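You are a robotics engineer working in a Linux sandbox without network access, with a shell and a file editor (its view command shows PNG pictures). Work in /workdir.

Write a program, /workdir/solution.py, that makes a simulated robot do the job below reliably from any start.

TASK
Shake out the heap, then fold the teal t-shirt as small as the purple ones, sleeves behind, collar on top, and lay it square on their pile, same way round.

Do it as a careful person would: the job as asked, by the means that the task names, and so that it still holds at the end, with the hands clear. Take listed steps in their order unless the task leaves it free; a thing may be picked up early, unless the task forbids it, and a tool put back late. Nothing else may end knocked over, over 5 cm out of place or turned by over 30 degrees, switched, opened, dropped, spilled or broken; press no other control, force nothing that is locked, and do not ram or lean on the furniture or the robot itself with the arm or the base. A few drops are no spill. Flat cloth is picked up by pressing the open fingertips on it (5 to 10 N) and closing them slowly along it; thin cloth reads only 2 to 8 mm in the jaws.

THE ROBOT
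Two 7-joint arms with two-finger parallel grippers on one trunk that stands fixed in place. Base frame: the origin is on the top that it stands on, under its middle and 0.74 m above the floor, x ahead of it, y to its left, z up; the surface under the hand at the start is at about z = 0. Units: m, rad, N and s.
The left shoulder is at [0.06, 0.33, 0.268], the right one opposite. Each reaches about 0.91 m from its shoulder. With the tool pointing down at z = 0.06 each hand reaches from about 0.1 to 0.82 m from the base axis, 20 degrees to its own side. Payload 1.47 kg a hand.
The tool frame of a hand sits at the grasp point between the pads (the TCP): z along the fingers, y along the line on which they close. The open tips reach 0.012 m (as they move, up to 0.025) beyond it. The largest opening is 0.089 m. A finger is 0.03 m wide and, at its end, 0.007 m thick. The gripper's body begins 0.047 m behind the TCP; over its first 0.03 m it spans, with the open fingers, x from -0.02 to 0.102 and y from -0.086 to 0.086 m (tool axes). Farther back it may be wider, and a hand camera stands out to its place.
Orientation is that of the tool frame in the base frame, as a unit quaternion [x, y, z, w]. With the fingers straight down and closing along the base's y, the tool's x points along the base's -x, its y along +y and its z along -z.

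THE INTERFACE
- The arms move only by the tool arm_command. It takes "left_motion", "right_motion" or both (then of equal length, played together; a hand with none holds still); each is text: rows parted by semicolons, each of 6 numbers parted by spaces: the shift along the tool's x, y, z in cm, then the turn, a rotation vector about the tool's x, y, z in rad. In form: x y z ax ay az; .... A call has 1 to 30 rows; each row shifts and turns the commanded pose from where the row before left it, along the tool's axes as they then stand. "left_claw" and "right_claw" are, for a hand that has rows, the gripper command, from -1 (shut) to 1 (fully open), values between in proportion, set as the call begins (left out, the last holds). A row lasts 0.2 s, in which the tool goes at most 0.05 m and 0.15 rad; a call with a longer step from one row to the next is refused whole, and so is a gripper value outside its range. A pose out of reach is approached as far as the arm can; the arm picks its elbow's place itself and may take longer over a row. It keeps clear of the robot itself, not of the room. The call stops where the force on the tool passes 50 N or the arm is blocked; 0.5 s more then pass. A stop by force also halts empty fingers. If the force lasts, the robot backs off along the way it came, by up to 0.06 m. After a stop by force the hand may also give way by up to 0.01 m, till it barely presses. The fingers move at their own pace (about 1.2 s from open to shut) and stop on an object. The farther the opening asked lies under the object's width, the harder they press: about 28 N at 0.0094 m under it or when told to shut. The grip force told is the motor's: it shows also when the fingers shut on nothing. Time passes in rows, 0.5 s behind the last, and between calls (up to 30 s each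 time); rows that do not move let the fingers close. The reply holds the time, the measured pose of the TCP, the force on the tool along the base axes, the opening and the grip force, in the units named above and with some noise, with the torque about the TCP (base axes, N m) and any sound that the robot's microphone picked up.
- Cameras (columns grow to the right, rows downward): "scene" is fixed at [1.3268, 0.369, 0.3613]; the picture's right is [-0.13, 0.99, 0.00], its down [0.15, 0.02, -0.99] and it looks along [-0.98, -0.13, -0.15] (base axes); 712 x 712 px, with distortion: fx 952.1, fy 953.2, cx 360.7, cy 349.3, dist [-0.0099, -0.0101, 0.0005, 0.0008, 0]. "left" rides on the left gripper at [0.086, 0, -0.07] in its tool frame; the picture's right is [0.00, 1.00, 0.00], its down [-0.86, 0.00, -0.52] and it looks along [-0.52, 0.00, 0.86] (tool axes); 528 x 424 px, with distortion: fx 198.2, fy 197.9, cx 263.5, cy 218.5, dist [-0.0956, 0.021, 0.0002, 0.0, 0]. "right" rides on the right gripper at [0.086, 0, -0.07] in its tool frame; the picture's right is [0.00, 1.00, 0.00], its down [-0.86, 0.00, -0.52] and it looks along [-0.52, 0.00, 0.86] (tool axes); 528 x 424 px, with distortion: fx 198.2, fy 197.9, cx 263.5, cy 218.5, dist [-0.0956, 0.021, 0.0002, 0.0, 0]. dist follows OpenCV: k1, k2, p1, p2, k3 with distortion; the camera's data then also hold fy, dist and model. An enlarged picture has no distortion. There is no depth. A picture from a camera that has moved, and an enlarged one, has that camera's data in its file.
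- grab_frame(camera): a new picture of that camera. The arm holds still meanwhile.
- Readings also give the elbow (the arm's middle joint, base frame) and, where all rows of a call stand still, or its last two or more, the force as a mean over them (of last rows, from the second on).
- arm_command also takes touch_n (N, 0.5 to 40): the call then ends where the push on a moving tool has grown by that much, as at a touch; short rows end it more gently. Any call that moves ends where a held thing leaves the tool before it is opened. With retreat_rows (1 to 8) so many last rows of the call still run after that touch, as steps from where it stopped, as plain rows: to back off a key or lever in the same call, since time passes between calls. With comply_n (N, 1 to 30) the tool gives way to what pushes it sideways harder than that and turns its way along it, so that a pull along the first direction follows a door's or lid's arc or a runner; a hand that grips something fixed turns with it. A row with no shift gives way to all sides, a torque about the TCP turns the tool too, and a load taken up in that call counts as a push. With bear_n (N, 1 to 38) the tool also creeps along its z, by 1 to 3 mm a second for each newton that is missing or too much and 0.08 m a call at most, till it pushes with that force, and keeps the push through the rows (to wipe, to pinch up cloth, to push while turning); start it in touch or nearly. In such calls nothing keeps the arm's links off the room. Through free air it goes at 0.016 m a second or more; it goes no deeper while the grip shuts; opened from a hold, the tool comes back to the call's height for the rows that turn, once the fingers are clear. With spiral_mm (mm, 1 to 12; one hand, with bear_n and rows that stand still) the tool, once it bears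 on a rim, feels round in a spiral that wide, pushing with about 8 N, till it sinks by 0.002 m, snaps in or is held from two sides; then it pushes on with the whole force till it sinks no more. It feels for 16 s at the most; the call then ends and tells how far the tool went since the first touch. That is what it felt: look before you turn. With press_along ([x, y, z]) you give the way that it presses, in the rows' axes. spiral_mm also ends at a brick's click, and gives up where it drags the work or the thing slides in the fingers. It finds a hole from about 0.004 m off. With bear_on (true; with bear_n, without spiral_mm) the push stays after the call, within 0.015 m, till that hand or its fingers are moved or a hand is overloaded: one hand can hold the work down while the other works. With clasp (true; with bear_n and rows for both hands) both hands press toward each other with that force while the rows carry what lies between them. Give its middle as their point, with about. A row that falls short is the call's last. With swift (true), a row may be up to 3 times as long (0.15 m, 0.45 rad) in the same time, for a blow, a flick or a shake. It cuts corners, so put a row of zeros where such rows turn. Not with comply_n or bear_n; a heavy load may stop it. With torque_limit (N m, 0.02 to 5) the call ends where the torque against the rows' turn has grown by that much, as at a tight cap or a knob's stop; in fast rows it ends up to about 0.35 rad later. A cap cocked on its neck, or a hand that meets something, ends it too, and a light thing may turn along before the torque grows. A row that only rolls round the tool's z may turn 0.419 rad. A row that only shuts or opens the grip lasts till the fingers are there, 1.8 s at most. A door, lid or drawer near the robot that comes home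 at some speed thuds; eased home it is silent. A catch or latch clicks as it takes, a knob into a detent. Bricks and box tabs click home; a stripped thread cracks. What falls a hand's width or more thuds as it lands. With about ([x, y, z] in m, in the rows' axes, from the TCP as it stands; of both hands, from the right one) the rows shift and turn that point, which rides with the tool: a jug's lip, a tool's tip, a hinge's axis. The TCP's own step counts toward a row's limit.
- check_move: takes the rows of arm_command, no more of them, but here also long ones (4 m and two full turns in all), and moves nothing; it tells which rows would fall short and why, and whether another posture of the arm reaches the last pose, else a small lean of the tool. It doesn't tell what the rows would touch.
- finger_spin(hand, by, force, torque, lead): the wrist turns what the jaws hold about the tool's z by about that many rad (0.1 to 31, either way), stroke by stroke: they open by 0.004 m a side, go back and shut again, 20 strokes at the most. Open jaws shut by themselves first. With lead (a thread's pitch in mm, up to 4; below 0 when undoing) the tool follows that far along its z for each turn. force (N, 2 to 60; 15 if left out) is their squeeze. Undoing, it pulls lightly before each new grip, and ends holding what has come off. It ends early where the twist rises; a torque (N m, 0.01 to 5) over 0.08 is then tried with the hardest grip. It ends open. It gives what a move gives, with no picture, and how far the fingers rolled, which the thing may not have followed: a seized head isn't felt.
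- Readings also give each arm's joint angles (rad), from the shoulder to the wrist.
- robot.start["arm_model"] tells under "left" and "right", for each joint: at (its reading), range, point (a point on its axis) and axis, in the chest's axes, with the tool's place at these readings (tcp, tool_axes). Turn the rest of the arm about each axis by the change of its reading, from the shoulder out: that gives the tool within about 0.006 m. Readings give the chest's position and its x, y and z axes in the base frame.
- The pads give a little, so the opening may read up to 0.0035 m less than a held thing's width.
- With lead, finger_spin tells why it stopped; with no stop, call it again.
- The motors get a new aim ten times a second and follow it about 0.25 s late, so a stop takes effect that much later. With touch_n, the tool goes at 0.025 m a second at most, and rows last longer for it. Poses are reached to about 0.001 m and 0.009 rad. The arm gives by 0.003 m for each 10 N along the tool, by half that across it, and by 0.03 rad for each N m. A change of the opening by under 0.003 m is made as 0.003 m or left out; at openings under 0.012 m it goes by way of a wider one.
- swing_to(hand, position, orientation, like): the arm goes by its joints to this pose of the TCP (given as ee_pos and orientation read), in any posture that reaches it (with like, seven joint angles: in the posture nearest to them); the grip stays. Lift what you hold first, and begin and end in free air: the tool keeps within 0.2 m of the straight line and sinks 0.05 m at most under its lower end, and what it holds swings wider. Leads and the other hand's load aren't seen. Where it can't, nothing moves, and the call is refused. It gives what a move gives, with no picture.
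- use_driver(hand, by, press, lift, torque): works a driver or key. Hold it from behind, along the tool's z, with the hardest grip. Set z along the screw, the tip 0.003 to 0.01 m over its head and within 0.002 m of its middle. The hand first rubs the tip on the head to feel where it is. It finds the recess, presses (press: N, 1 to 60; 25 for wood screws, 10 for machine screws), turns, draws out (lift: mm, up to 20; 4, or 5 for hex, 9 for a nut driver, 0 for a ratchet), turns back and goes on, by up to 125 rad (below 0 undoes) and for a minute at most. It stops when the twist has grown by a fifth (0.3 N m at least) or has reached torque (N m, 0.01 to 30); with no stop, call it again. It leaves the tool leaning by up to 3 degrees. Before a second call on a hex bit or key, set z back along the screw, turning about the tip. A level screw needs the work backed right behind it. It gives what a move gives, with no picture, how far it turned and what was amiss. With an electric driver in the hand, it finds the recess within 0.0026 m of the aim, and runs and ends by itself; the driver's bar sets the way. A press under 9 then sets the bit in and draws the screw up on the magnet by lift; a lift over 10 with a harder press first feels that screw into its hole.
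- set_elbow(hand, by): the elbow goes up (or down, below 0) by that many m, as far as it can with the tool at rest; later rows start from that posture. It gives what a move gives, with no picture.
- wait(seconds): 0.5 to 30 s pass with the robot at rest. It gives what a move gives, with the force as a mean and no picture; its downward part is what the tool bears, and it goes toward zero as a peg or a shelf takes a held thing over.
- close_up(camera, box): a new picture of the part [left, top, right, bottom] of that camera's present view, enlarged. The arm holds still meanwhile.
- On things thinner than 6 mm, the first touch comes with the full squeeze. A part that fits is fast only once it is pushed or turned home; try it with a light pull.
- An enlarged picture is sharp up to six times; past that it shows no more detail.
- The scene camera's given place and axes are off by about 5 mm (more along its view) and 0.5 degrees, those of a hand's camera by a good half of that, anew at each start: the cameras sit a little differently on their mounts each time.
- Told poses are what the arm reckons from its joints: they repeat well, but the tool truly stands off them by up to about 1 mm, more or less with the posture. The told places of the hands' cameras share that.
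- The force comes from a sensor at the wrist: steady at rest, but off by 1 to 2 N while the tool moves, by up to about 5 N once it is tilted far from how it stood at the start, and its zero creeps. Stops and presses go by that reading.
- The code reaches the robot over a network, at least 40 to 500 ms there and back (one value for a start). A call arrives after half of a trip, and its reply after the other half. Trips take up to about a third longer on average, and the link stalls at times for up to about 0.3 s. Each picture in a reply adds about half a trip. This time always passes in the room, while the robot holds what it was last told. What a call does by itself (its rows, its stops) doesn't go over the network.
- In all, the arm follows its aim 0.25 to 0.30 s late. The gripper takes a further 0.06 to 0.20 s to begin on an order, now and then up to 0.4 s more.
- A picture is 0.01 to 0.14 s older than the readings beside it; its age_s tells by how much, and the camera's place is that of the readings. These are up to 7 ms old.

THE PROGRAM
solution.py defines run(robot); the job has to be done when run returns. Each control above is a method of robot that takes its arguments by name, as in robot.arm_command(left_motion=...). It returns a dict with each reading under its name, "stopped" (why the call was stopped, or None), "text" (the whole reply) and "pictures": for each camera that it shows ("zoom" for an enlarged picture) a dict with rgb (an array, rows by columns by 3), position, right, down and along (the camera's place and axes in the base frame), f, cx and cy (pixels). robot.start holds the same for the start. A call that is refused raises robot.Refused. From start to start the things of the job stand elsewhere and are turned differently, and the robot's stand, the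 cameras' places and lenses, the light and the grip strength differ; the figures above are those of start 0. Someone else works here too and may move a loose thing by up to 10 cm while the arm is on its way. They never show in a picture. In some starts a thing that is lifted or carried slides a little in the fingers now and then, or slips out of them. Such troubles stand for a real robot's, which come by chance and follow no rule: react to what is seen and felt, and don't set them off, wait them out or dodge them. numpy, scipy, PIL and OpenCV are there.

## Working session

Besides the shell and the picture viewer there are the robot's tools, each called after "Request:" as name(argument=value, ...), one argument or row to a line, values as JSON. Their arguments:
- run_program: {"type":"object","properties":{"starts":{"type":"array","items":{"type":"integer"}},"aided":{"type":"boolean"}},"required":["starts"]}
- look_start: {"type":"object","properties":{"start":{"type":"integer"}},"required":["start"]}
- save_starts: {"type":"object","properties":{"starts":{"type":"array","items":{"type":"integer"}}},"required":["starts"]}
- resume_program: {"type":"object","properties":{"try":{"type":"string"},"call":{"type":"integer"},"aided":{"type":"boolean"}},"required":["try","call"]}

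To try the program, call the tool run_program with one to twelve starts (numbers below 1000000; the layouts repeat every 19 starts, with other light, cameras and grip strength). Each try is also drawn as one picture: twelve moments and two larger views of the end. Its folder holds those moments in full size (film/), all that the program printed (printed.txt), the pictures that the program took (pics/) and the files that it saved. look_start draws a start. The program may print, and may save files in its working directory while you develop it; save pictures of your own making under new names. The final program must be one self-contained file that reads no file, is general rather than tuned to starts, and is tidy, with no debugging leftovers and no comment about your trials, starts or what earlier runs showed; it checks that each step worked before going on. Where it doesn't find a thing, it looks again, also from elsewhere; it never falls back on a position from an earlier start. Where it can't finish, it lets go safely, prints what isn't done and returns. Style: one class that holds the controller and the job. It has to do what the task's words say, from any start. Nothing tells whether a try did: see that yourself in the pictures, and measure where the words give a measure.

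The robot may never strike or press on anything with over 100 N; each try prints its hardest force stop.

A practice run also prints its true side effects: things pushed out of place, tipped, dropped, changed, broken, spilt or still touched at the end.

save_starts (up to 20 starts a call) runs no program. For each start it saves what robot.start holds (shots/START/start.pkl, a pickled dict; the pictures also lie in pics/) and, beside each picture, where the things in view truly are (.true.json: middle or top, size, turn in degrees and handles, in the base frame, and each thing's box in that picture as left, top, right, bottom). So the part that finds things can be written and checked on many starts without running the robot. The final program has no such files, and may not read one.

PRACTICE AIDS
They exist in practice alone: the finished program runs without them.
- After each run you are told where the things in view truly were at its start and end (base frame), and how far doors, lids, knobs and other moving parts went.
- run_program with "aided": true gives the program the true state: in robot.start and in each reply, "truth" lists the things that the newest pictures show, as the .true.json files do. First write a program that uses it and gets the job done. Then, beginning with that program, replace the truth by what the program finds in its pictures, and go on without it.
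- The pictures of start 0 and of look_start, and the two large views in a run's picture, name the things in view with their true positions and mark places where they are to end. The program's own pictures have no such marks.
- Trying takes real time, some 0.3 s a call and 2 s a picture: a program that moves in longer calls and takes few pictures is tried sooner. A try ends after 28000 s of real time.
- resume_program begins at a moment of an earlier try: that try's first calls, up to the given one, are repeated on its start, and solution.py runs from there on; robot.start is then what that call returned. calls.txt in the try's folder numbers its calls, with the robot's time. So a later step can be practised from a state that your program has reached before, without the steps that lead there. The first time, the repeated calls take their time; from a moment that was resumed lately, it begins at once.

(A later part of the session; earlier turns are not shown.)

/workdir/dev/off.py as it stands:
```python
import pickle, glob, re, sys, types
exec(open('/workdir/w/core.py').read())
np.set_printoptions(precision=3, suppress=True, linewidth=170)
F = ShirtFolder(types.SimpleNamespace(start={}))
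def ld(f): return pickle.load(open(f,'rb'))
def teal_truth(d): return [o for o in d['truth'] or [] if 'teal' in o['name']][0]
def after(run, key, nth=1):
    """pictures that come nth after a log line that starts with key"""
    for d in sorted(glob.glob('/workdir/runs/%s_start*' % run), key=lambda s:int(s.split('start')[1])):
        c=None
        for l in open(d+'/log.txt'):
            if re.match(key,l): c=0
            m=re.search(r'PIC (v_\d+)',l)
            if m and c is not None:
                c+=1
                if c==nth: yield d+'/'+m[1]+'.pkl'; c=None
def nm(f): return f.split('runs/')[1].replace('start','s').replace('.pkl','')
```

```bash
cd /workdir; cat w/c_see.py
```

```text
    # ---------------------------------------------------------------- seeing

    @staticmethod
    def is_teal(rgb):
        r, g, b = np.moveaxis(cv2.GaussianBlur(rgb, (0, 0), 0.8) + 4.0, -1, 0)
        return (g > 1.25 * r) & (b > 1.15 * r) & (b < 1.3 * g) & (g > 20)

    def plan(self, picture, colour, z):
        """Redraws a picture on the level z and finds the largest thing of a colour."""
        i, j = np.indices(CELLS, np.float32)
        ray = np.stack([CORNER.real + CELL * i, self.side * (CORNER.imag + CELL * j), np.full(CELLS, z)], -1)
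        x, y, depth = ((ray - picture["position"]) @ np.array([picture[k] for k in ("right", "down", "along")]).T).T
        x, y = (x / np.maximum(depth, 1e-3)).T, (y / np.maximum(depth, 1e-3)).T
        square = x * x + y * y
        k1, k2 = picture["dist"][:2] if picture.get("dist") is not None else (0, 0)
        bend = 1 + square * (k1 + square * k2)
        u = picture["cx"] + picture["f"] * x * bend
        v = picture["cy"] + picture.get("fy", picture["f"]) * y * bend
        rows, columns = picture["rgb"].shape[:2]
        seen = (square < 5) & (u >= 0) & (u <= columns - 1) & (v >= 0) & (v <= rows - 1)
        u, v = (np.where(seen, w, -9).astype(np.float32) for w in (u, v))
        rgb = cv2.remap(picture["rgb"], u, v, cv2.INTER_LINEAR)
        mask = cv2.morphologyEx(colour(rgb).astype(np.uint8), cv2.MORPH_OPEN, np.ones((3, 3)))
        count, labels, stats, _ = cv2.connectedComponentsWithStats(
            cv2.morphologyEx(mask, cv2.MORPH_CLOSE, np.ones((7, 7))))
        mask = binary_fill_holes(labels == 1 + np.argmax(stats[1:, 4])) if count > 1 else mask > 0
        return Plan(rgb, mask, seen, CORNER + CELL * (np.argwhere(mask) @ [1, 1j]))

    @staticmethod
    def draw(polygons, corner, cell, shape):
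        """The mask that these polygons cover."""
        image = np.zeros(shape, np.uint8)
        for polygon in polygons:
            z = (polygon - corner) / cell * 16
            cv2.fillPoly(image, [np.rint(np.c_[z.imag, z.real]).astype(np.int32)], 1, shift=4)
        return image > 0

    @staticmethod
    def layers(fit):
        """The outlines of the part before the crease and of the part turned over."""
        beyond = along(OUTLINE - MIDDLE, fit.normal) - fit.offset
        over = np.maximum(beyond, 0)
        parts = [OUTLINE - over * fit.normal, OUTLINE - (beyond + over) * fit.normal]
        return [fit.origin + fit.axis * part for part in parts[:1 + (over.max() > 0)]]

    def refine(self, plan, fit):
        """Shifts and turns the pattern, and its crease, till it covers the shirt best."""
        low = np.maximum(np.argwhere(plan.mask).min(0) - 30, 0)
        high = np.argwhere(plan.mask).max(0) + 30
        mask = plan.mask[low[0]:high[0], low[1]:high[1]]
        corner, middle = CORNER + CELL * complex(*low), fit.origin + fit.axis * MIDDLE

        def varied(step):
            x, y, turn, swivel, shift = step
            axis = fit.axis * cis(0.06 * turn)
            return Fit(middle + 0.012 * complex(x, y) - axis * MIDDLE, axis, fit.normal * cis(0.06 * swivel),
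                       fit.offset + 0.012 * shift, 0)

        def miss(step):
            drawn = self.draw(self.layers(varied(step)), corner, CELL, mask.shape)
            return np.count_nonzero(drawn ^ mask) / np.count_nonzero(drawn | mask)

        best = minimize(miss, np.zeros(5), method="Nelder-Mead",
                        options=dict(initial_simplex=np.eye(6, 5, -1), xatol=0.05, fatol=1e-3, maxfev=200))
        return varied(best.x)._replace(score=1 - best.fun)

    def fit_outline(self, plan, fit, outline):
        """Shifts and turns the pattern till most of these points of it lie on the shirt's edge."""
        mask = plan.mask.astype(np.uint8)
        distance = CELL * sum(cv2.distanceTransform(m, cv2.DIST_L2, 5) for m in (mask, 1 - mask)) - CELL / 2
        centre = outline.mean()

        def varied(step):
            axis = fit.axis * cis(0.05 * step[2])
            return fit._replace(origin=fit.origin + (fit.axis - axis) * centre + 0.01 * complex(*step[:2]), axis=axis)

        def misses(step):
            cells = (varied(step).origin + varied(step).axis * outline - CORNER) / CELL
            miss = map_coordinates(distance, [cells.real, cells.imag], order=1, mode="nearest")
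            return np.where(self.inside(CORNER + CELL * cells) < 0, np.minimum(miss, 0.01), miss)

        best = np.zeros(3)
        for scale in (0.03, 0.012, 0.005):
            best = minimize(lambda step: np.log1p((misses(step) / scale) ** 2).sum(), best, method="Nelder-Mead",
                            options=dict(initial_simplex=best + np.eye(4, 3, -1), xatol=0.02, fatol=0.01)).x
        return varied(best)._replace(score=np.mean(misses(best) < 0.012))

    def fit_creased(self, plan):
        """Where the pattern, folded once along a long side of the shirt's outline, covers it best."""
        cell, corner, shape = 0.008, -0.52 - 0.32j, (70, 80)
        grid = corner + cell * (np.moveaxis(np.indices(shape), 0, -1) @ [1, 1j])
        if self.creases is None:
            fits, masks = [], []
            for normal in cis(deg(np.arange(0, 360, 6))):
                for offset in np.arange(0, along(OUTLINE - MIDDLE, normal).max(), 0.02):
                    fit = Fit(-offset - MIDDLE / normal, 1 / normal, normal, offset, 0)
                    centre = grid[self.draw(self.layers(fit), corner, cell, shape)].mean()
                    fits.append(fit._replace(origin=fit.origin - 1j * centre.imag))
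                    masks.append(self.draw(self.layers(fits[-1]), corner, cell, shape).ravel())
            self.creases = fits, np.array(masks, np.float32)
        fits, masks = self.creases
        hull = cv2.convexHull(np.c_[plan.points.real, plan.points.imag].astype(np.float32))
        hull = cv2.approxPolyDP(hull, 0.015, True)[:, 0] @ [1, 1j]
        centre, found = plan.points.mean(), []
        for a, b in zip(hull, np.roll(hull, 1)):
            if abs(b - a) < 0.12:
                continue
            outward = unit(b - a) * 1j * np.sign(along(a - centre, (b - a) * 1j))
            foot = centre + outward * (along(a - centre, outward) - 0.006)
            mask = self.lookup(plan.mask, foot + outward * grid).ravel().astype(np.float32)
            both = masks @ mask
            scores = both / (masks.sum(1) + mask.sum() - both)
            for k in np.argsort(-scores)[:2]:
                found.append(fits[k]._replace(origin=foot + outward * fits[k].origin, axis=outward * fits[k].axis,
                                              score=scores[k]))
        found = [self.refine(plan, fit) for fit in sorted(found, key=lambda f: -f.score)[:3]]
        return max(found, key=lambda f: f.score, default=Fit(centre, 1))

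    @staticmethod
    def lookup(image, points):
        """The cells of a plan at these points."""
        z = (np.asarray(points) - CORNER) / CELL
        return image[np.clip(np.rint(z.real), 0, CELLS[0] - 1).astype(int),
                     np.clip(np.rint(z.imag), 0, CELLS[1] - 1).astype(int)]

    def print_area(self, plan):
        """How much of the picture printed on the shirt's front is in view."""
        inner = cv2.erode(plan.mask.astype(np.uint8), np.ones((9, 9))) > 0
        red = plan.rgb[..., 0].astype(float)
        return CELL ** 2 * np.count_nonzero(inner & ~self.is_teal(plan.rgb) & (red > 1.5 * np.median(red[plan.mask])))

    @staticmethod
    def is_purple(rgb):
        r, g, b = np.moveaxis(cv2.GaussianBlur(rgb, (0, 0), 0.8) + 4.0, -1, 0)
        return (r > 1.15 * g) & (b > 1.15 * g) & (b > 0.8 * r)

    def look_from(self, hand, xy, z, colour, level):
        """A plan of the table round xy, taken by this hand from the height z."""
        heading = self.heading(hand, xy)
        self.swing(hand, Pose(xy, z, heading, deg(12) * cis(heading)), 0.3 * (hand == MAIN))
        if self.read(hand, "width") < 0.08:
            self.play({hand: [self.pose(hand)]}, MAX_OPENING)
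        picture = self.robot.close_up(camera=self.name(hand), box=[70, 0, 460, 313])["pictures"]["zoom"]
        return self.plan(picture, colour, level)

    def search(self, first, z, colour, level):
        """Looks from one place after the other, with the idle arm out of the way, till a thing is in view."""
        for hand, xy in (first, (MAIN, self.site.view), *VIEWS):
            self.park(1 - hand)
            plan = self.look_from(hand, xy, z, colour, level)
            if np.count_nonzero(self.inside(plan.points) > 0.02) > 2000:
                return plan
        raise RuntimeError("a shirt is nowhere in view")

    def look(self):
        """A plan of the teal shirt on the table."""
        return self.search((MAIN, self.site.view), 0.45, self.is_teal, 0.006)

    def look_on_pile(self):
        """A plan of the teal shirt on the pile."""
        return self.search((AID, self.pile.middle), 0.34, self.is_teal, PILE_Z + 0.016)

    def packet(self, plan, colour):
        """Measures a folded shirt; its print lies toward the crease."""
        middle, size, angle = cv2.minAreaRect(np.c_[plan.points.real, plan.points.imag].astype(np.float32))
        middle, way = complex(*middle), cis(deg(angle + 90 * (size[1] > size[0])))
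        inner = np.add.outer(np.linspace(-0.4, 0.4, 60) * max(size), np.linspace(-0.38j, 0.38j, 50) * min(size))
        printed = inner[~self.lookup(colour(plan.rgb), middle + way * inner)]
        picture = printed.mean() if len(printed) > 30 else 0j
        turn = -1 if picture.real < 0 else 1
        return Packet(middle, turn * way, complex(max(size), min(size)), turn * picture)

    def find_site(self):
        """Finds the side with the free table, and whether that ends ahead in an edge or at a wall."""
        heap = self.plan(self.robot.start["pictures"]["scene"], self.is_teal, 0.02).points
        self.side = -1 if self.side * heap.imag.sum() < 0 else 1
        self.park(AID)
        plan = self.look_from(MAIN, self.site.view, 0.45, self.is_teal, 0)
        ahead = np.arange(0.35, 0.78, CELL)
        lanes = np.add.outer(ahead, 1j * np.arange(0.25, 0.55, 0.005))
        rgb = np.ma.masked_array(self.lookup(plan.rgb, lanes) + 4.0)
        rgb[~self.lookup(plan.seen & ~plan.mask, lanes)] = np.ma.masked
        red, _, blue = np.ma.median(rgb, axis=1).T
        floor = (blue < 0.7 * red).filled(False)
        if floor.sum() > 25:
            self.site, self.edge = AT_EDGE, ahead[np.argmax(floor)] - 0.007
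        else:
            steps = (abs(blue[10:] - blue[:-10]) * (ahead[10:] > 0.62)).filled(0)
            self.site, self.edge = AT_WALL, ahead[np.argmax(steps) + 5] - 0.115

    def find_pile(self):
        """Measures the purple shirts from right above them."""
        xy = self.pile.middle if self.pile else VIEWS[0][1]
        for _ in range(3):
            plan = self.search((AID, xy), 0.34, self.is_purple, PILE_Z - 0.008)
            pile = self.packet(plan, self.is_purple)
            self.pile = pile._replace(middle=pile.middle - 0.004 * pile.way, size=pile.size + 0.016 + 0.012j)
            xy, before = self.pile.middle, xy
            if abs(xy - before) < 0.06 and self.pile.picture:
                return
        raise RuntimeError("the pile is not plain to see")

    def inside(self, xy):
        """How far these points lie from the table's edge."""
        return self.edge - np.real(xy)

    def beside_board(self, xy):
        """How far these points lie from the board that bears the pile."""
        local = (xy - self.pile.middle) / self.pile.way
        return np.maximum(abs(local.real) - BOARD.real, abs(local.imag) - BOARD.imag)

    def corner(self, plan, guess, outward, within=0.05):
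        """The shirt's outermost point near a guess, or None."""
        points = plan.points[self.inside(plan.points) > 0.005]
        near = points[abs(points - guess) < within]
        if not len(near):
            return None
        out = along(near, outward)
        tip = near[out > out.max() - 0.003].mean()
        return Grip(tip, unit(points[abs(points - tip) < 0.04].mean() - tip))

    def far_end(self, plan, origin):
        """The corner that lies farthest from origin."""
        end = plan.points[np.argmax(abs(plan.points - origin) * (self.inside(plan.points) > 0.005))]
        return self.corner(plan, end, unit(end - origin), 0.1)

    @staticmethod
    def covered(fit, point):
        """Whether the crease puts another part of the shirt over or under this point of it."""
        beyond = along(point - MIDDLE, fit.normal) - fit.offset
        image = point - 2 * beyond * fit.normal
        outline = np.c_[PATTERN.real, PATTERN.imag].astype(np.float32)
        return abs(beyond) > 0.045 and cv2.pointPolygonTest(outline, (image.real, image.imag), True) > -0.01

    def free_corner(self, plan, fit, point):
        """Where a hem corner or sleeve tip lies, or None if other cloth lies over or under it."""
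        outward = unit(on_side(-1 + 1j if point.real < MIDDLE else 0.25 + 1j, np.sign(point.imag)))
        beyond = along(point - MIDDLE, fit.normal) - fit.offset
        if self.covered(fit, point):
            return None
        if abs(beyond) <= 0.045:
            outward = unit(outward - along(outward, fit.normal) * fit.normal)
        elif beyond > 0:
            outward -= 2 * along(outward, fit.normal) * fit.normal
        return self.corner(plan, fit.origin + fit.axis * (point - 2 * max(beyond, 0) * fit.normal), fit.axis * outward)

    def border(self, plan, start, outward, within=0.3):
        """The shirt's last point on the way outward from start."""
        way = start + outward * np.arange(0, within, CELL / 2)
        covered = way[self.lookup(plan.mask, way)]
        return covered[-1] if len(covered) else start

    def edge_grip(self, plan, fit, point, outward):
        """The shirt's edge where the pattern has it at this point."""
        xy = self.border(plan, fit.origin + fit.axis * (point - 0.06 * outward), fit.axis * outward, 0.1)
        return Grip(xy, -fit.axis * outward)
```

```bash
cd /workdir; cat w/d_job.py; cat w/x5.py w/x8.py w/tail.py
```

```text
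    # ---------------------------------------------------------------- opening the heap

    def trail(self, hand):
        """Lifts the shirt that one hand holds, shakes it and trails it over the table, so that it lies at length."""
        far, near = self.site.trail if hand == MAIN else (0.36 + 0.45j, 0.35 + 0.3j)
        way = ([(0.33, 0.56), (0, 0.52), (0.44, 0.22), (0.81, 0.08), (1, 0.04)], [(1, 0.56), (0.2, 0.4), (1, 0.08)])
        top, *down = ({hand: Pose(xy, z, self.heading(hand, xy))}
                      for xy, z in ((far + k * (near - far), z) for k, z in way[hand]))
        start = self.pose(hand)
        self.move({hand: start._replace(z=np.clip(start.z + 0.12, 0.15, 0.5))}, top, pace=0.075)
        self.shake()
        self.move(*down, pace=0.06)
        self.last, self.dragged_to = "drag", self.pose(hand).xy
        self.release({hand: 0.025 * unit(near - far)})

    def drag(self, grip):
        self.pinch({MAIN: (self.pinch_pose(MAIN, *grip), grip.inward)})
        self.trail(MAIN)

    def take_off_pile(self):
        """Lifts the shirt straight off the pile and lays it on the table."""
        points = self.look_on_pile().points
        xy = points[np.argmin(abs(points - self.pile.middle))]
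        pose = self.pinch_pose(AID, xy, 1j)._replace(z=PILE_Z + TOUCH_Z + 0.012)
        self.pinch({AID: (pose, 1j)})
        self.move({AID: pose._replace(z=0.45)})
        self.trail(AID)

    def spread(self, grips, span, landing, length=0.35, tuck=False):
        """Lifts the shirt with both hands, span apart, shakes it out and lays it down while the hands come in.

        It hangs down by length. With tuck, the main hand turns its corner in before it lets go.
        """
        up, end, angle = np.pi / 2, landing[0], deg(landing[1])
        line = up + wrap(np.angle(grips[MAIN].xy - grips[AID].xy) - up)
        twist = {h: 0.6 * wrap(line + np.pi * (h == MAIN) - np.angle(grip.inward)) for h, grip in grips.items()}
        spin = {h: (line - angle - twist[h]) / 2 - deg(30) * (h == AID) for h in grips}
        self.pinch({h: (self.pinch_pose(h, *grip, spin[h]), grip.inward) for h, grip in grips.items()})
        start = {h: self.pose(h) for h in grips}

        def both(xy, z, direction, width=None):
            places = {AID: xy, MAIN: xy + (width or span) * cis(direction)}
            yaws = {h: start[h].yaw + twist[h] + direction - line for h in places}
            yaws[AID] = np.clip(yaws[AID], deg(-70), deg(105))
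            yaws[MAIN] = np.clip(yaws[MAIN], deg(-95), deg(165))
            return {h: Pose(places[h], z, yaws[h], self.shy(h, places[h])) for h in places}

        hang, gap = 0.48 + 0.3j, min(self.gap() + 0.035, span)
        self.move({h: Pose(pose.xy + 0.04 * (pose.xy.real < 0.4), 0.12, pose.yaw) for h, pose in start.items()},
                  both((start[AID].xy + hang - 0.5j * gap) / 2 + 0.05, 0.3, (line + up) / 2, gap - 0.015),
                  both(hang - 0.5j * gap, 0.52, up, gap), pace=0.075)
        if gap < span - 0.01:
            with suppress(RuntimeError):        # the hands part till the cloth is taut
                self.move(both(hang - 0.5j * span, 0.52, up), touch_n=6)
            span = self.gap()
        self.shake()
        if self.site is AT_EDGE:                # the edge strokes the shirt flat as it is drawn over it
            far, height, power = self.edge + 0.095 + 0.25j, 0.11, 3
            self.move(both(far - 0.03j, 0.38, up), both(far, height, up), pace=0.075)
        else:
            far, height, power = complex(self.edge, end.imag), length + 0.02, 1
            self.move(both(far, height, up))
        bend = end + 0.26 * cis(angle - up)
        way = {k: (1 - k) ** 2 * far + 2 * k * (1 - k) * bend + k * k * end for k in (0.25, 0.5, 0.75, 1)}
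        self.move(*(both(xy, 0.036 + (height - 0.036) * abs((xy - end) / (far - end)) ** power,
                         up + (angle - up) * min(k / 0.75, 1)) for k, xy in way.items()))
        outward = cis(angle - tuck * deg(96))
        if tuck:
            self.arc(self.pose(MAIN).xy + 0.09 * outward)
        self.release({AID: -0.02 * cis(angle), MAIN: 0.025 * outward})

    @staticmethod
    def shy(hand, xy):
        """The lean that keeps a low hand's wrist away from the nearer shoulder."""
        to_base = min((base - xy for base in BASE), key=abs)
        return unit(to_base) * np.clip(((0.33, 0.25)[hand] - abs(to_base)) / WRIST, 0, 0.5)

    def can_take(self, aid, main):
        """Whether the two hands can pinch these places together."""
        return (aid is not None and main is not None
                and abs(aid.xy - BASE[AID]) < FAR and abs(aid.xy - BASE[MAIN]) > 0.2
                and all(self.inside(g.xy) > 0.012 and self.beside_board(g.xy) > 0.02 for g in (aid, main))
                and abs(main.xy - BASE[MAIN]) > 0.26 and abs(main.xy - aid.xy) > 0.2
                and main.xy.imag > aid.xy.imag - 0.12)

    def spread_by_side(self, plan, fit, side):
        """Spreads the shirt by a sleeve and the hem corner below it, if both lie free."""
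        tip, corner = (self.free_corner(plan, fit, on_side(point, side)) for point in (TIP, HEM))
        if tip is None or self.covered(fit, on_side(HEM, side)):
            return False
        for height in (0.02, 0.045, 0.07):
            point = on_side(HEM + height, side)
            flat = along(point - MIDDLE, fit.normal) < fit.offset - 0.045
            hem = self.edge_grip(plan, fit, point, 1j * side) if flat else corner
            if self.can_take(tip, hem):
                self.last = "side"
                self.spread({AID: tip, MAIN: hem}, abs(TIP - HEM - height) - 0.005, self.site.side, 0.46)
                return True
        return False

    def spread_by_ends(self, near, far, span, kind):
        """Spreads the shirt by two opposite corners, if the hands can take them."""
        if not self.can_take(near, far):
            return False
        self.last = kind
        self.spread({AID: near, MAIN: far}, span, self.site.ends)
        return True

    def open_further(self):
        """One step from a heap toward a shirt that lies open; tells whether it is there."""
        plan = self.look()
        last, self.last = self.last, None
        clear = plan._replace(points=plan.points[(abs(plan.points - BASE[MAIN]) > 0.25)
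                                                 & (self.beside_board(plan.points) > 0.04)
                                                 & (self.inside(plan.points) > 0.005)])
        if self.beside_board(plan.points.mean()) < 0 or len(clear.points) < 100:
            self.take_off_pile()
            return False
        if last == "drag":
            far = self.far_end(plan, self.dragged_to)
            near = self.far_end(plan, far.xy)
            length = abs(far.xy - near.xy)
            if length < 0.4 or not self.spread_by_ends(near, far, min(length - 0.01, 0.48), "ends"):
                self.drag(far)
            return False
        fit = self.fit_creased(plan)
        if fit.score > 0.85:
            if any(self.spread_by_side(plan, fit, side) for side in (1, -1)):
                return True
            tips = [self.free_corner(plan, fit, on_side(TIP, side)) for side in (1, -1)]
            if last != "sleeves" and any(self.spread_by_ends(*tips[::k], 0.46, "sleeves") for k in (1, -1)):
                return False
            tips = [tip for tip in tips if tip and abs(tip.xy - BASE[MAIN]) > 0.27]
            if tips:
                self.drag(min(tips, key=lambda tip: tip.xy.imag))
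                return False
        self.drag(self.far_end(clear, plan.points.mean()))
        return False

    # ---------------------------------------------------------------- folding

    def fit_hem(self, plan, fit, toward):
        """How the pattern lies round the far hem corner, with the side seam running from there toward a point."""
        corner = self.corner(plan, fit.origin + fit.axis * HEM, fit.axis * cis(deg(135)), 0.15)
        if corner is None:
            raise RuntimeError("the hem is not where it belongs")
        return Fit(corner.xy - unit(toward - corner.xy) * HEM, unit(toward - corner.xy))

    def survey(self):
        """Finds the shirt lying with its far side open.

        Returns a plan, how the pattern lies round the collar and round the far hem corner, and whether that is flat.
        """
        plan = self.look()
        axes = cis(deg([self.site.side[1] - 165, self.site.turn[1] - 195, self.site.fold[1] - 187]))
        guesses = (Fit(plan.points.mean() - axis * (MIDDLE + 0.02j), axis) for axis in axes)
        top = max((self.fit_outline(plan, guess, FAR_TOP) for guess in guesses), key=lambda fit: fit.score)
        if top.score < 0.87:
            raise RuntimeError("the shirt does not lie open")
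        armpit = top.origin + top.axis * ARMPIT
        hem = self.fit_hem(plan, top, armpit)
        missing = abs(ARMPIT - HEM) - abs(armpit - hem.origin - hem.axis * HEM)
        hem = self.fit_outline(plan, hem, FAR_FOOT)
        return plan, top, hem, missing < 0.018 and hem.score > 0.8

    def near_edge(self, plan, fit, height):
        """Where the shirt's near edge is, across the pattern, at this height over the hem."""
        return along(self.border(plan, fit.origin + fit.axis * height, -1j * fit.axis) - fit.origin, 1j * fit.axis)

    def fold_first_side(self):
        """Lifts the shirt by the line of a side fold, so that this side hangs down behind it.

        The shirt comes down turned over, with the fold toward the robot; this is repeated till it lies on its face.
        """
        plan, top, hem, flat = self.survey()
        face_up = self.print_area(plan) > 0.0006
        for _ in range(6):
            folding, face_up = face_up and flat, not face_up
            point = SHOULDER if folding else NEAR_NECK
            grips = {AID: self.edge_grip(plan, top, point, 1), MAIN: self.edge_grip(plan, hem, HEM + 0.02, 1j)}
            if not self.can_take(grips[AID], grips[MAIN]):
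                break
            landing = self.site.fold if folding else self.site.turn
            self.spread(grips, abs(point - HEM - 0.02) - 0.02, landing, tuck=folding)
            plan, top, hem, flat = self.survey()
            near = self.near_edge(plan, top, 0.36), self.near_edge(plan, hem, 0.05)
            if folding and flat and abs(near[0] + WIDTH / 2) < 0.02 and abs(near[1] + WIDTH / 2) < 0.025:
                return plan, top, hem
        raise RuntimeError("the first side is not folded straight")

    def arc(self, end, twist=0.0):
        """Carries the held edge over to end, low enough not to pull on the cloth that stays."""
        start = self.pose(MAIN)
        turns = np.linspace(0, np.pi, 9)[1:]
        self.move(*({MAIN: Pose(start.xy + k * (end - start.xy), start.z + k * (0.036 - start.z) + rise,
                                start.yaw + k * twist)} for k, rise in
                    zip((1 - np.cos(turns)) / 2, (0.4 * abs(end - start.xy) + 0.01) * np.sin(turns))))

    def turn_in(self, grip, end, outward):
        """Folds an edge over to end, where it is to point outward."""
        self.pinch({MAIN: (self.pinch_pose(MAIN, *grip, deg(-20)), grip.inward)})
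        self.arc(end, np.angle(outward / grip.inward))
        self.release({MAIN: 0.025 * outward})

    def fold_second_side(self, plan, top, hem):
        """Folds the far side in, first the sleeve and then the hem; returns how the strip lies."""
        near = self.near_edge(plan, top, 0.36), self.near_edge(plan, hem, 0.05)
        foot = hem.origin + hem.axis * 1j * near[1]
        axis = unit(top.origin + top.axis * complex(0.36, near[0]) - foot)
        width = 0.75 * WIDTH - near[0] / 2
        crease = foot + 1j * width * axis

        def mirrored(fit, point):
            return crease + axis * np.conj((fit.origin + fit.axis * point - crease) / axis)

        cuff, outward = np.linspace(TIP, CUFF, 11)[2:-1], -1j * unit(CUFF - TIP)
        cuff = cuff[min(np.count_nonzero(self.inside(top.origin + top.axis * cuff) < 0.015), len(cuff) - 1)]
        self.turn_in(self.edge_grip(plan, top, cuff, outward),
                     mirrored(top, cuff - outward * PINCH / 2) + 0.026j * axis, axis * np.conj(outward))
        plan = self.look()
        moved = self.fit_hem(plan, hem, crease + axis * (ARMPIT.real - 0.02j))
        self.turn_in(self.edge_grip(plan, moved, HEM + 0.02, 1j),
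                     hem.origin + hem.axis * (0.015 + 0.02j), -1j * axis)
        plan = self.look()
        strip = self.fit_outline(plan, Fit(foot + 0.5j * width * axis, axis),
                                 OUTLINE.real + 1j * np.clip(OUTLINE.imag, -WIDTH / 2, WIDTH / 2))
        if strip.score < 0.65:
            raise RuntimeError("the sides are not folded in")
        return plan, strip

    def take_end(self, plan, middle, axis, sides, bite):
        """Pinches the end of the folded shirt that axis points to, with both hands side by side.

        Returns the point of the middle line between the hands, and a maker of poses that carry this point.
        """
        spots, apart = {}, {h: 1j * APART[int(side > 0)] for h, side in sides.items()}
        for h, side in sides.items():
            xy = self.border(plan, middle + 1j * side * axis, axis) + (0.018 - bite) / 2 * axis
            yaw = self.heading(h, xy) + wrap(np.angle(1j * axis) - self.heading(h, xy))
            lean = (apart[h] - SCOOP) * axis
            radial = self.within_reach(h, Pose(xy, TOUCH_Z, yaw, lean)).lean - lean
            spots[h] = Pose(xy, TOUCH_Z, yaw, lean + 1.3 * abs(radial) * 1j * axis), -axis
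        self.pinch(spots, bite + 0.018, 0.5)
        start = {h: self.pose(h) for h in spots}
        here = middle + axis * np.mean([along(pose.xy - middle, axis) for pose in start.values()])
        offsets = {h: (pose.xy - here) / axis for h, pose in start.items()}

        def both(xy, z, direction=axis, lean=0.0, flip=1.0):
            places = {h: xy + direction * complex(flip * offset.real, offset.imag) for h, offset in offsets.items()}
            shy = max((self.shy(h, place + (0.028j * np.sign(sides[h]) - WRIST * lean) * direction)
                       for h, place in places.items()), key=abs)
            yaws = {h: np.clip(start[h].yaw + np.angle(direction / axis), *self.heading(h, place) + deg([-160, 160]))
                    for h, place in places.items()}
            return {h: Pose(places[h], z, yaws[h], direction * (lean + apart[h]) + shy) for h in places}

        return here, both

    def fold_in_half(self, plan, strip):
        """Takes both shoulders, draws the strip into reach, short of the board, and lays the collar on the hem."""
        axis = strip.axis
        hems = strip.origin + axis * np.arange(0.04, 0.35, 0.005)
        reach = abs(hems - axis * (0.04 + 0.075j) - BASE[AID])
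        room = ((self.inside(hems + axis * (MIDDLE + 0.5j * WIDTH)) > 0.015)
                & (np.minimum(*(self.beside_board(hems + axis * (MIDDLE + 0.012 + y)) for y in (-0.08j, 0.08j))) > 0.02))
        hem = hems[np.argmax((reach < 0.7) | ((reach < FAR - 0.01) & ~room))]
        here, both = self.take_end(plan, strip.origin + axis * 0.3, axis, {AID: -0.07, MAIN: 0.07}, 0.026)
        length = along(here - strip.origin, axis)
        end = NECK.real - length - 0.072
        self.move(both(here + 0.02 * axis, 0.07), both(hem + (length - 0.02) * axis, 0.11))
        self.move(*(both(hem + forward * axis, z, flip=flip) for forward, z, flip in
                    ((0.29, 0.18, 0.5), (0.18, 0.19, 0), (0.09, 0.15, -1), (end + 0.02, 0.09, -1), (end, 0.045, -1))))
        self.release({h: -0.03 * axis for h in (AID, MAIN)})
        self.park(AID)

    def lay_on_pile(self, toward_crease):
        """Takes the folded shirt by its crease and draws it onto the pile."""
        self.find_pile()
        way = self.pile.way
        pile = self.pile.middle - (0.006 + 0.011j) * way
        plan = self.look()
        packet = self.packet(plan, self.is_teal)
        axis = toward_crease * cis(wrap(np.angle(packet.way / toward_crease), np.pi / 2))
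        if abs(packet.size - self.pile.size) > 0.06 or not packet.picture:
            raise RuntimeError("the shirt is not folded to size")
        across = along(plan.points - packet.middle, 1j * axis)[along(plan.points - packet.middle, axis) > 0.07]
        centre, half = (across.max() + across.min()) / 2, max(np.ptp(across) / 2 - 0.022, 0.066)
        facing = np.sign(way.real)              # so that the arms do not cross, and the wrists stay off the trunk
        here, both = self.take_end(plan, packet.middle + 1j * centre * axis, axis,
                                   {AID: -facing * half, MAIN: facing * half}, 0.042)
        self.move(both(here - 0.02 * axis, 0.1), both(here - 0.08 * axis, 0.22),
                  both(here - 0.1 * axis, 0.33), both(pile + 0.02 * way, 0.34, way, -0.15 * facing))
        self.move(*(both(pile - 0.1 * way, z, way, -0.3 * facing) for z in (0.31, 0.245)))
        pile -= 0.033 * way * (facing < 0)      # fingers that lean ahead draw the shirt on as they leave
        self.move(*(both(pile + forward * way, PILE_Z + z, way, -lean * facing) for forward, z, lean in
                    ((-0.045, 0.155, 0.3), (0.01, 0.105, 0.3), (0.055, 0.068, 0.3), (0.091, 0.042, 0.4))))
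        self.release({h: 0.04 * way for h in (AID, MAIN)})

    def flaws(self):
        """By how much the shirt on the pile misses its edges and its size, sticks out, and has its print aside."""
        plan = self.look_on_pile()
        local, half = (plan.points - self.pile.middle) / self.pile.way, self.pile.size / 2
        ends = [along(local, way) for way in (1, -1, 1j, -1j)]
        over = np.array([end.max() for end in ends]) - [half.real, half.real, half.imag, half.imag]
        out = [end.max() - np.sort(end)[-400] for end in ends]
        packet = self.packet(plan, self.is_teal)
        picture = (packet.middle + packet.way * packet.picture - self.pile.middle) / self.pile.way - self.pile.picture
        return over, over[::2] + over[1::2], np.array(out), picture

    # ---------------------------------------------------------------- the job

    def recover(self):
        """Frees both hands; cloth that hangs from one of them is first laid down on the table."""
        hanging = [h for h in sorted(self.holding) if self.read(h, "width") > EMPTY and self.pose(h).z > 0.05]
        self.holding, self.last = set(hanging[:1]), None
        for hand in {AID, MAIN} - self.holding:
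            with suppress(RuntimeError, self.robot.Refused):
                self.release({hand: 0j})
                if hanging:
                    self.swing(hand, PARK[hand])
        for hand in hanging[:1]:
            try:
                self.trail(hand)
            except (RuntimeError, self.robot.Refused):
                with suppress(RuntimeError, self.robot.Refused):
                    self.release({hand: 0j})

    def step(self):
        """Does the next thing that the shirt needs; tells whether the job is done."""
        if self.edge is None:
            self.find_site()
            return False
        if self.pile is None:
            self.find_pile()
        if not self.open_further():
            return False
        plan, strip = self.fold_second_side(*self.fold_first_side())
        self.fold_in_half(plan, strip)
        self.lay_on_pile(strip.axis)
        over, size, out, picture = self.flaws()
        return max(*abs(over), *abs(size), *out, abs(picture) - 0.01) < 0.02

    def run(self):
        done = False
        while not done and self.reply["time"] < PATIENCE and (self.edge is None or self.edge > 0.5):
            try:
                done = self.step()
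            except (RuntimeError, self.robot.Refused):
                self.recover()
        for hand in (AID, MAIN):
            with suppress(RuntimeError, self.robot.Refused):
                self.park(hand)
        if not done:
            print("Not done: the teal t-shirt does not lie neatly folded on the pile.")


def run(robot):
    ShirtFolder(robot).run()
PATIENCE = 480
_flaws = ShirtFolder.flaws
def _f(self):
    r = _flaws(self)
    log("* pile", fmt(list(self.pile)), self.side, self.edge)
    self.robot.close_up(camera="scene", box=[0, 380, 360, 640]) if self.side > 0 else self.robot.grab_frame(camera="scene")
    if self.reply["time"] > 330: return np.zeros(4), np.zeros(2), np.zeros(4), 0j
    return r
ShirtFolder.flaws = _f
_sh = ShirtFolder.release
def _r(self, outward):
    if self.side < 0 and len(outward) == 2 and self.pose(AID).z > 0.08: self.robot.grab_frame(camera="scene")
    _sh(self, outward)
ShirtFolder.release = _r
def main(f): f.run()
SCOOP = 0.12
def main(f):
    f.edge = 0.553; f.pile = Packet(0.345 + 0.042j, unit(0.97 + 0.243j), 0.228 + 0.188j, 0.054 - 0.006j)
    plan = f.look(); ax = cis(deg(-52))
    f.fold_in_half(plan, Fit(0.132 + 0.647j, ax))
    f.lay_on_pile(ax)
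    f.flaws()
    log("* pile", fmt(list(f.pile)), f.side, f.edge)


# ======================= dev tail
import pickle, time, traceback, builtins, os
np.set_printoptions(precision=3, suppress=True, linewidth=170)
DRY = globals().get("DRY", False)
_log = None if DRY else open("log.txt", "a")
def log(*a): builtins.print(*a, file=_log, flush=True)
def fmt(x):
    if isinstance(x, Plan): return "plan"
    if isinstance(x, Grip): return "G(%s in%.0f)" % (fmt(x.xy), np.degrees(np.angle(x.inward)))
    if isinstance(x, Fit): return "Fit(O=%s th=%.0f n=%.0f off=%.3f sc=%.3f)" % (fmt(x.origin), np.degrees(np.angle(x.axis)), np.degrees(np.angle(x.normal)), x.offset, x.score)
    if isinstance(x, Pose): return "(%.3f,%.3f,%.3f y%.0f l%.0f@%.0f)" % (x.xy.real, x.xy.imag, x.z, np.degrees(x.yaw), np.degrees(abs(x.lean)), np.degrees(np.angle(x.lean)))
    if isinstance(x, complex): return "(%.3f,%.3f)" % (x.real, x.imag)
    if isinstance(x, float): return "%.3f" % x
    if isinstance(x, dict): return "{" + " ".join("%s:%s" % (k, fmt(v)) for k, v in x.items()) + "}"
    if isinstance(x, (list, tuple)): return "[" + " ".join(fmt(v) for v in x) + "]"
    if isinstance(x, np.ndarray) and x.size > 8: return "arr%s" % (x.shape,)
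    return str(x)
class Spy:
    def __init__(s, robot): s.r = robot; s.start = robot.start; s.Refused = robot.Refused; s.n = 0; s.t0 = time.time(); s.last = robot.start; s.k = 0
    def __getattr__(s, name):
        def f(**a):
            try: r = getattr(s.r, name)(**a)
            except s.Refused as e: log("  REFUSED", name, str(e)[:300]); raise
            s.n += 1
            if "left_ee_pos" in r: s.last = r
            hs = [h for h in ("left", "right") if h + "_motion" in a or a.get("hand") == h]
            for h in hs:
                log("  #%d t=%.1f/%.0f %s %s p=%s F=%s w=%.4f e=%s q=%s" % (s.n, r["time"], time.time() - s.t0, name[:3], h[0], np.array(r[h + "_ee_pos"]), np.round(r[h + "_contact_force"], 1), r[h + "_width"], np.round(r[h + "_elbow"], 2), np.round(r[h + "_joint angles"], 1)))
            if r.get("stopped"): log("  STOPPED", r["stopped"])
            if name in ("close_up", "grab_frame"):
                pic = next(iter(r["pictures"].values())); s.k += 1
                if not DRY: pickle.dump(dict(pic=pic, truth=r.get("truth"), n=s.n, cam=a["camera"], read={k: v for k, v in s.last.items() if k not in ("pictures", "text")}), open("v_%02d.pkl" % s.k, "wb"))
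                t = [o for o in r.get("truth") or [] if "teal" in o["name"]]
                log("  #%d PIC v_%02d %s" % (s.n, s.k, a["camera"]), {k: t[0][k] for k in ("own_corners", "neck", "top_z", "lies_open")} if t else "")
            return r
        return f
def trace(name, ret=False):
    f = getattr(ShirtFolder, name)
    def g(self, *a, **k):
        if not ret: log(">", name, fmt(list(a)), fmt(k) if k else "")
        try: r = f(self, *a, **k)
        except (RuntimeError, self.robot.Refused) as e: log("! %s failed: %s" % (name, str(e)[:200])); raise
        if ret: log("=", name, fmt(r))
        return r
    setattr(ShirtFolder, name, g)
for _n in "drag trail spread fold_first_side fold_second_side fold_in_half lay_on_pile take_off_pile recover pinch".split():
    if hasattr(ShirtFolder, _n): trace(_n)
for _n in "fit_creased fit_outline packet flaws near_edge print_area survey".split(): trace(_n, True)
def main(f): f.run()

FLAGS = set()
def FLAG(n): return n in FLAGS
```

```bash
cd /workdir; cat tmp/cal.py; cat tmp/ends.py; cat w/sub.py w/lg.sh; ls; ls tries | tail -20
```

```text
exec(open('/workdir/tmp/ends.py').read().rsplit("if __name__",1)[0])
def meas(plan,pile,col):
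    local=(plan.points-pile.middle)/pile.way; ends=[along(local,w) for w in (1,-1,1j,-1j)]
    out=np.array([e.max()-np.sort(e)[-400] for e in ends]); pk=F.packet(plan,col)
    size=np.array([np.ptp(local.real),np.ptp(local.imag)])
    corners=[(along(local,1*np.sign(w.real)).max()+along(local,1j*np.sign(w.imag)).max()-np.sort(along(local,w))[-10])/2**.5 for w in (1+1j,1-1j,-1+1j,-1-1j)]
    return 'size %s out %s fill %.3f corners %s turn %.0f print %s'%(size,out,len(local)*CELL**2/size.prod(),np.array(corners),np.degrees(np.angle(pk.way/pile.way)),np.round(pk.picture,3))
for run in sys.argv[1:]:
    for last,pile,side in finals(run):
        F.side=side; k=int(last[-6:-4]); 
        print(nm(last),meas(F.plan(ld(last)['pic'],F.is_teal,PILE_Z+0.016),pile,F.is_teal))
        for j in range(k-1,0,-1):
            d=ld(last[:-6]+'%02d.pkl'%j)
            if d['cam']==('right' if side>0 else 'left'): print('        purple',meas(F.plan(d['pic'],F.is_purple,PILE_Z-0.008),pile,F.is_purple)); break
# pictures of the shirt on the pile, in the measured pile's frame
exec(open('/workdir/dev/off.py').read())
sys.path.insert(0,'/workdir/dev'); from mont import mont
def side_of(dd): return -1 if int(dd.split('start')[1].split('/')[0])%19==17 else 1
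def view(d,mid,way,z,W=300,half=0.17,side=1):
    F.side=side; plan=F.plan(d['pic'],F.is_teal,z)
    g=np.add.outer(np.linspace(-half,half,W),1j*np.linspace(-half,half,W))
    pic=d['pic']; P=np.stack([(mid+way*g).real,side*(mid+way*g).imag,np.full(g.shape,z)],-1)-pic['position']
    x,y,dp=P@np.array(pic['right']),P@np.array(pic['down']),P@np.array(pic['along'])
    im=cv2.remap(pic['rgb'],(pic['cx']+pic['f']*x/dp).astype('f'),(pic['cy']+pic['f']*y/dp).astype('f'),cv2.INTER_LINEAR)
    gm=np.median(plan.rgb[plan.mask][:,1]); o=np.clip((im[:,:,::-1]*130./gm-110)*1.7+110,0,255).astype(np.uint8).copy()
    return o,lambda q:(int(((q-mid)/way).imag/half*W/2+W/2),int(((q-mid)/way).real/half*W/2+W/2))
def cplx(l): return [complex(float(a),float(b)) for a,b in re.findall(r'\((-?[\d.]+),(-?[\d.]+)\)',l)]
def finals(run):
    for dd in sorted(glob.glob('runs/%s_start*'%run),key=lambda s:int(s.split('start')[1])):
      last=None
      for l in open(dd+'/log.txt'):
        m=re.search(r'PIC (v_\d+)',l)
        if m: last=dd+'/'+m[1]+'.pkl'
        if l.startswith('* pile'): yield last,Packet(*cplx(l)[:4]),side_of(dd)
if __name__=='__main__':
  ims=[]
  for run in sys.argv[1:]:
    for last,pile,side in finals(run):
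        o,px=view(ld(last),pile.middle,pile.way,0.06,400,side=side)
        cv2.rectangle(o,px(pile.middle-pile.way*(0.1145+0.0945j)),px(pile.middle+pile.way*(0.1145+0.0945j)),(255,255,255),1)
        cv2.putText(o,nm(last),(3,13),0,0.45,(0,255,255),1); ims.append(o)
  mont(ims,'/workdir/tmp/a.jpg',4,400,400)
def sub(fn, a, b):
    fn='/workdir/w/'+fn; s=open(fn).read(); assert s.count(a)==1, (fn, s.count(a), a); open(fn,'w').write(s.replace(a,b))
def between(fn, a, b, new):
    fn='/workdir/w/'+fn; s=open(fn).read(); i=s.index(a); j=s.index(b,i+1) if b else len(s); open(fn,'w').write(s[:i]+new+s[j:])
#!/bin/bash
# compact summary of a run's logs: lg.sh RUN [starts...]
r=$1; shift; ds=""; if [ $# = 0 ]; then ds=$(ls -d runs/${r}_start* | sort -V); else for k in "$@"; do ds="$ds runs/${r}_start$k"; done; fi
for d in $ds; do echo -n "=== ${d#runs/}: "; python3 - $d/log.txt <<'P'
import sys,re
o=[];ex=9;t=0;rt=0
for l in open(sys.argv[1]):
    m=re.search(r' t=([\d.]+)/(\d+).* e=\[ *(-?[\d.]+)',l)
    if m: t=m[1]; rt=m[2]; ex=min(ex,float(m[3])); continue
    m=re.match(r'  #(\d+) PIC v_(\d+)',l)
    if m: o.append('| v%s#%s'%(m[2],m[1])); continue
    m=re.match(r'= fit_(creased|outline) .*th=(\S+) .*sc=(\S+?)\)',l)
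    if m:
        if (m[1]=='outline' and float(m[3])<0.87 or 'FOLD_SECOND_SIDE' in o[-6:]) or (m[1]!='outline' and float(m[3])>0.8): o.append('%s(%s %.2f)'%(m[1][0],m[2],float(m[3])))
        continue
    m=re.match(r'= (shows_print|print_area|near_edge) (\S+)',l)
    if m: o.append({'s':'p','p':'p','n':'n'}[m[1][0]]+m[2][:6]); continue
    m=re.match(r'= survey .*?th=(\S+) .*?sc=(\S+?)\).*th=(\S+) .*sc=(\S+?)\) (\w+)',l)
    if m: o.append('S(%s %.2f %s %.2f %s)'%(m[1],float(m[2]),m[3],float(m[4]),'flat' if m[5]=='True' else 'ROLL')); continue
    if l.startswith('= flaws'): o.append('\n   '+l.strip()+'\n'); continue
    m=re.match(r'> (\w+)',l)
    if m:
        n={'spread_by_side':'side?','spread_by_shoulder':'sh?','spread':'SPREAD','drag':'DRAG','pinch':'','trail':'','smooth':'sm'}.get(m[1],m[1].upper())
        if n: o.append(n)
        continue
    if l.startswith('!'):
        x='!'+l.split(':',1)[1].strip()[:70]
        if x not in o[-1:]: o.append(x)
    elif l.startswith(('FLAGS','*')) or 'Error' in l: o.append(l.strip()[:150])
    elif 'REFUSED' in l: o.append('REF')
print('t=%s/%s elbow %.2f'%(t,rt,ex),' '.join(o))
P
done
__pycache__
dev
pics
runs
shots
solution.py
start0
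tmp
wls: cannot access 'tries': No such file or directory
```

```bash
cd /workdir; ls runs | tail -20; python3 tmp/cal.py 030 031 032 2>&1 | tail -30; grep -h "= flaws" runs/030_*/log.txt runs/03[12]_*/log.txt
```

```text
025_start4
025_start5
026_start16
027_start16
028_start16
029_start16
030_start19
030_start20
030_start21
030_start25
030_start27
030_start28
030_start29
030_start30
030_start36
030_start55
030_start74
030_start93
031_start28
032_start28
030_s19/v_16 size [0.211 0.192] out [0.011 0.017 0.014 0.01 ] fill 0.913 corners [0.007 0.014 0.017 0.021] turn 1 print (0.048+0.005j)
        purple size [0.209 0.173] out [0.019 0.017 0.011 0.011] fill 0.874 corners [0.015 0.018 0.018 0.018] turn -0 print (0.053-0.006j)
030_s20/v_21 size [0.212 0.194] out [0.014 0.017 0.016 0.016] fill 0.864 corners [0.018 0.019 0.028 0.022] turn 2 print (0.044-0.013j)
        purple size [0.21  0.175] out [0.02  0.017 0.011 0.011] fill 0.850 corners [0.016 0.018 0.018 0.018] turn -0 print (0.053-0.005j)
030_s21/v_17 size [0.221 0.185] out [0.014 0.018 0.012 0.013] fill 0.889 corners [0.016 0.016 0.015 0.024] turn -2 print (0.047+0.002j)
        purple size [0.207 0.175] out [0.039 0.017 0.011 0.011] fill 0.725 corners [0.012 0.016 0.018 0.018] turn 0 print (0.054-0.006j)
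030_s25/v_16 size [0.209 0.185] out [0.014 0.017 0.011 0.01 ] fill 0.911 corners [0.016 0.012 0.011 0.02 ] turn -2 print (0.051+0.001j)
        purple size [0.214 0.177] out [0.017 0.017 0.009 0.013] fill 0.882 corners [0.014 0.02  0.018 0.02 ] turn -0 print (0.055-0.004j)
030_s27/v_15 size [0.211 0.19 ] out [0.015 0.015 0.012 0.012] fill 0.899 corners [0.017 0.017 0.009 0.026] turn -3 print (0.052-0j)
        purple size [0.213 0.177] out [0.016 0.016 0.01  0.012] fill 0.895 corners [0.015 0.019 0.018 0.019] turn -0 print (0.053-0.005j)
030_s28/v_12 size [0.219 0.189] out [0.016 0.023 0.011 0.019] fill 0.834 corners [0.014 0.019 0.021 0.039] turn 3 print (0.055+0.011j)
        purple size [0.212 0.176] out [0.018 0.017 0.011 0.011] fill 0.874 corners [0.015 0.019 0.019 0.019] turn -0 print (0.054-0.006j)
030_s29/v_17 size [0.227 0.195] out [0.017 0.018 0.01  0.01 ] fill 0.898 corners [0.012 0.021 0.013 0.024] turn -2 print (0.05-0.002j)
        purple size [0.215 0.179] out [0.018 0.017 0.01  0.013] fill 0.865 corners [0.014 0.02  0.019 0.021] turn 0 print (0.055-0.005j)
030_s30/v_15 size [0.232 0.205] out [0.015 0.028 0.014 0.016] fill 0.797 corners [0.022 0.015 0.032 0.057] turn 3 print (0.016-0.013j)
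        purple size [0.213 0.177] out [0.016 0.017 0.011 0.011] fill 0.892 corners [0.015 0.018 0.018 0.018] turn -0 print (0.054-0.007j)
030_s55/v_19 size [0.211 0.21 ] out [0.016 0.014 0.021 0.012] fill 0.845 corners [0.029 0.028 0.034 0.021] turn 2 print (0.057-0.026j)
        purple size [0.223 0.183] out [0.018 0.018 0.013 0.009] fill 0.883 corners [0.021 0.014 0.023 0.02 ] turn -0 print (0.058+0.001j)
030_s74/v_19 size [0.216 0.2  ] out [0.014 0.017 0.021 0.012] fill 0.860 corners [0.027 0.021 0.028 0.016] turn 0 print (0.051-0.017j)
        purple size [0.217 0.191] out [0.02  0.015 0.017 0.011] fill 0.827 corners [0.024 0.018 0.025 0.017] turn 0 print (0.057-0j)
032_s28/v_04 size [0.226 0.187] out [0.018 0.022 0.012 0.012] fill 0.864 corners [0.016 0.021 0.021 0.028] turn -4 print (0.049+0.01j)
        purple size [0.212 0.176] out [0.018 0.017 0.01  0.012] fill 0.874 corners [0.015 0.02  0.018 0.019] turn -0 print (0.053-0.004j)
= flaws [[-0.001 -0.013  0.012 -0.005] [-0.014  0.007] [0.011 0.017 0.014 0.01 ] (0.003,0.020)]
= flaws [[-0.001 -0.014  0.013 -0.005] [-0.014  0.008] [0.014 0.017 0.016 0.016] (-0.001,0.006)]
= flaws [[ 0.008 -0.01   0.008 -0.01 ] [-0.003 -0.002] [0.014 0.018 0.012 0.013] (0.001,0.016)]
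= flaws [[-0.003 -0.018  0.007 -0.011] [-0.021 -0.004] [0.014 0.017 0.011 0.01 ] (0.002,0.012)]
= flaws [[ 0.001 -0.019  0.013 -0.012] [-0.018  0.001] [0.015 0.015 0.012 0.012] (0.004,0.012)]
= flaws [[-0.014  0.004  0.002 -0.   ] [-0.009  0.002] [0.016 0.023 0.011 0.019] (-0.008,0.021)]
= flaws [[-0.004 -0.     0.011 -0.006] [-0.004  0.005] [0.017 0.018 0.01  0.01 ] (-0.010,0.009)]
= flaws [[ 0.003  0.     0.018 -0.002] [0.003 0.016] [0.015 0.028 0.014 0.016] (-0.038,0.006)]
= flaws [[ 0.028 -0.056  0.016 -0.001] [-0.027  0.015] [0.016 0.014 0.021 0.012] (0.040,-0.016)]
= flaws [[ 0.028 -0.046  0.007 -0.009] [-0.017 -0.003] [0.014 0.017 0.021 0.012] (0.032,-0.008)]
= flaws [[-0.003  0.     0.004 -0.006] [-0.003 -0.002] [0.018 0.022 0.012 0.012] (-0.006,0.016)]
```

```bash
cd /workdir; ls runs/030_start25 | head -40; cat runs/030_start25/printed.txt | tail -5; cat shots/0/pics/*scene*.true.json | head -80
```

```text
calls.txt
film
film.png
log.txt
pics
printed.txt
solution.py
v_01.pkl
v_02.pkl
v_03.pkl
v_04.pkl
v_05.pkl
v_06.pkl
v_07.pkl
v_08.pkl
v_09.pkl
v_10.pkl
v_11.pkl
v_12.pkl
v_13.pkl
v_14.pkl
v_15.pkl
v_16.pkl
v_17.pkl
{"time_s": 0.0, "things": [{"name": "teal painting t-shirt", "centre": [0.326, 0.416, 0.032], "corners": [[0.431, 0.378, 0.002], [0.315, 0.511, 0.009], [0.221, 0.42, 0.009], [0.314, 0.309, 0.006]], "top_z": 0.12, "own_corners": [[0.259, 0.417, 0.002], [0.313, 0.42, 0.001], [0.369, 0.322, 0.001], [0.268, 0.497, 0.001]], "lies_open": 0.21, "neck": [0.421, 0.394, 0.002], "box": [420, 440, 612, 585]}, {"name": "folded purple t-shirt", "centre": [0.32, 0.047, 0.04], "size": [0.189, 0.229, 0.021], "yaw": 95.0, "tilt": 0, "foot_top_z": [0.03, 0.051], "box": [88, 471, 281, 538]}, {"name": "folded purple t-shirt", "centre": [0.308, 0.04, 0.019], "size": [0.189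, 0.229, 0.021], "yaw": 92.0, "tilt": 0, "foot_top_z": [0.007, 0.031], "box": [82, 493, 279, 556]}, {"name": "t-shirt board", "centre": [0.315, 0.042, 0.005], "size": [0.25, 0.29, 0.009], "yaw": 93.0, "tilt": 0, "foot_top_z": [0.0, 0.009], "box": [27, 488, 312, 583]}]}
```

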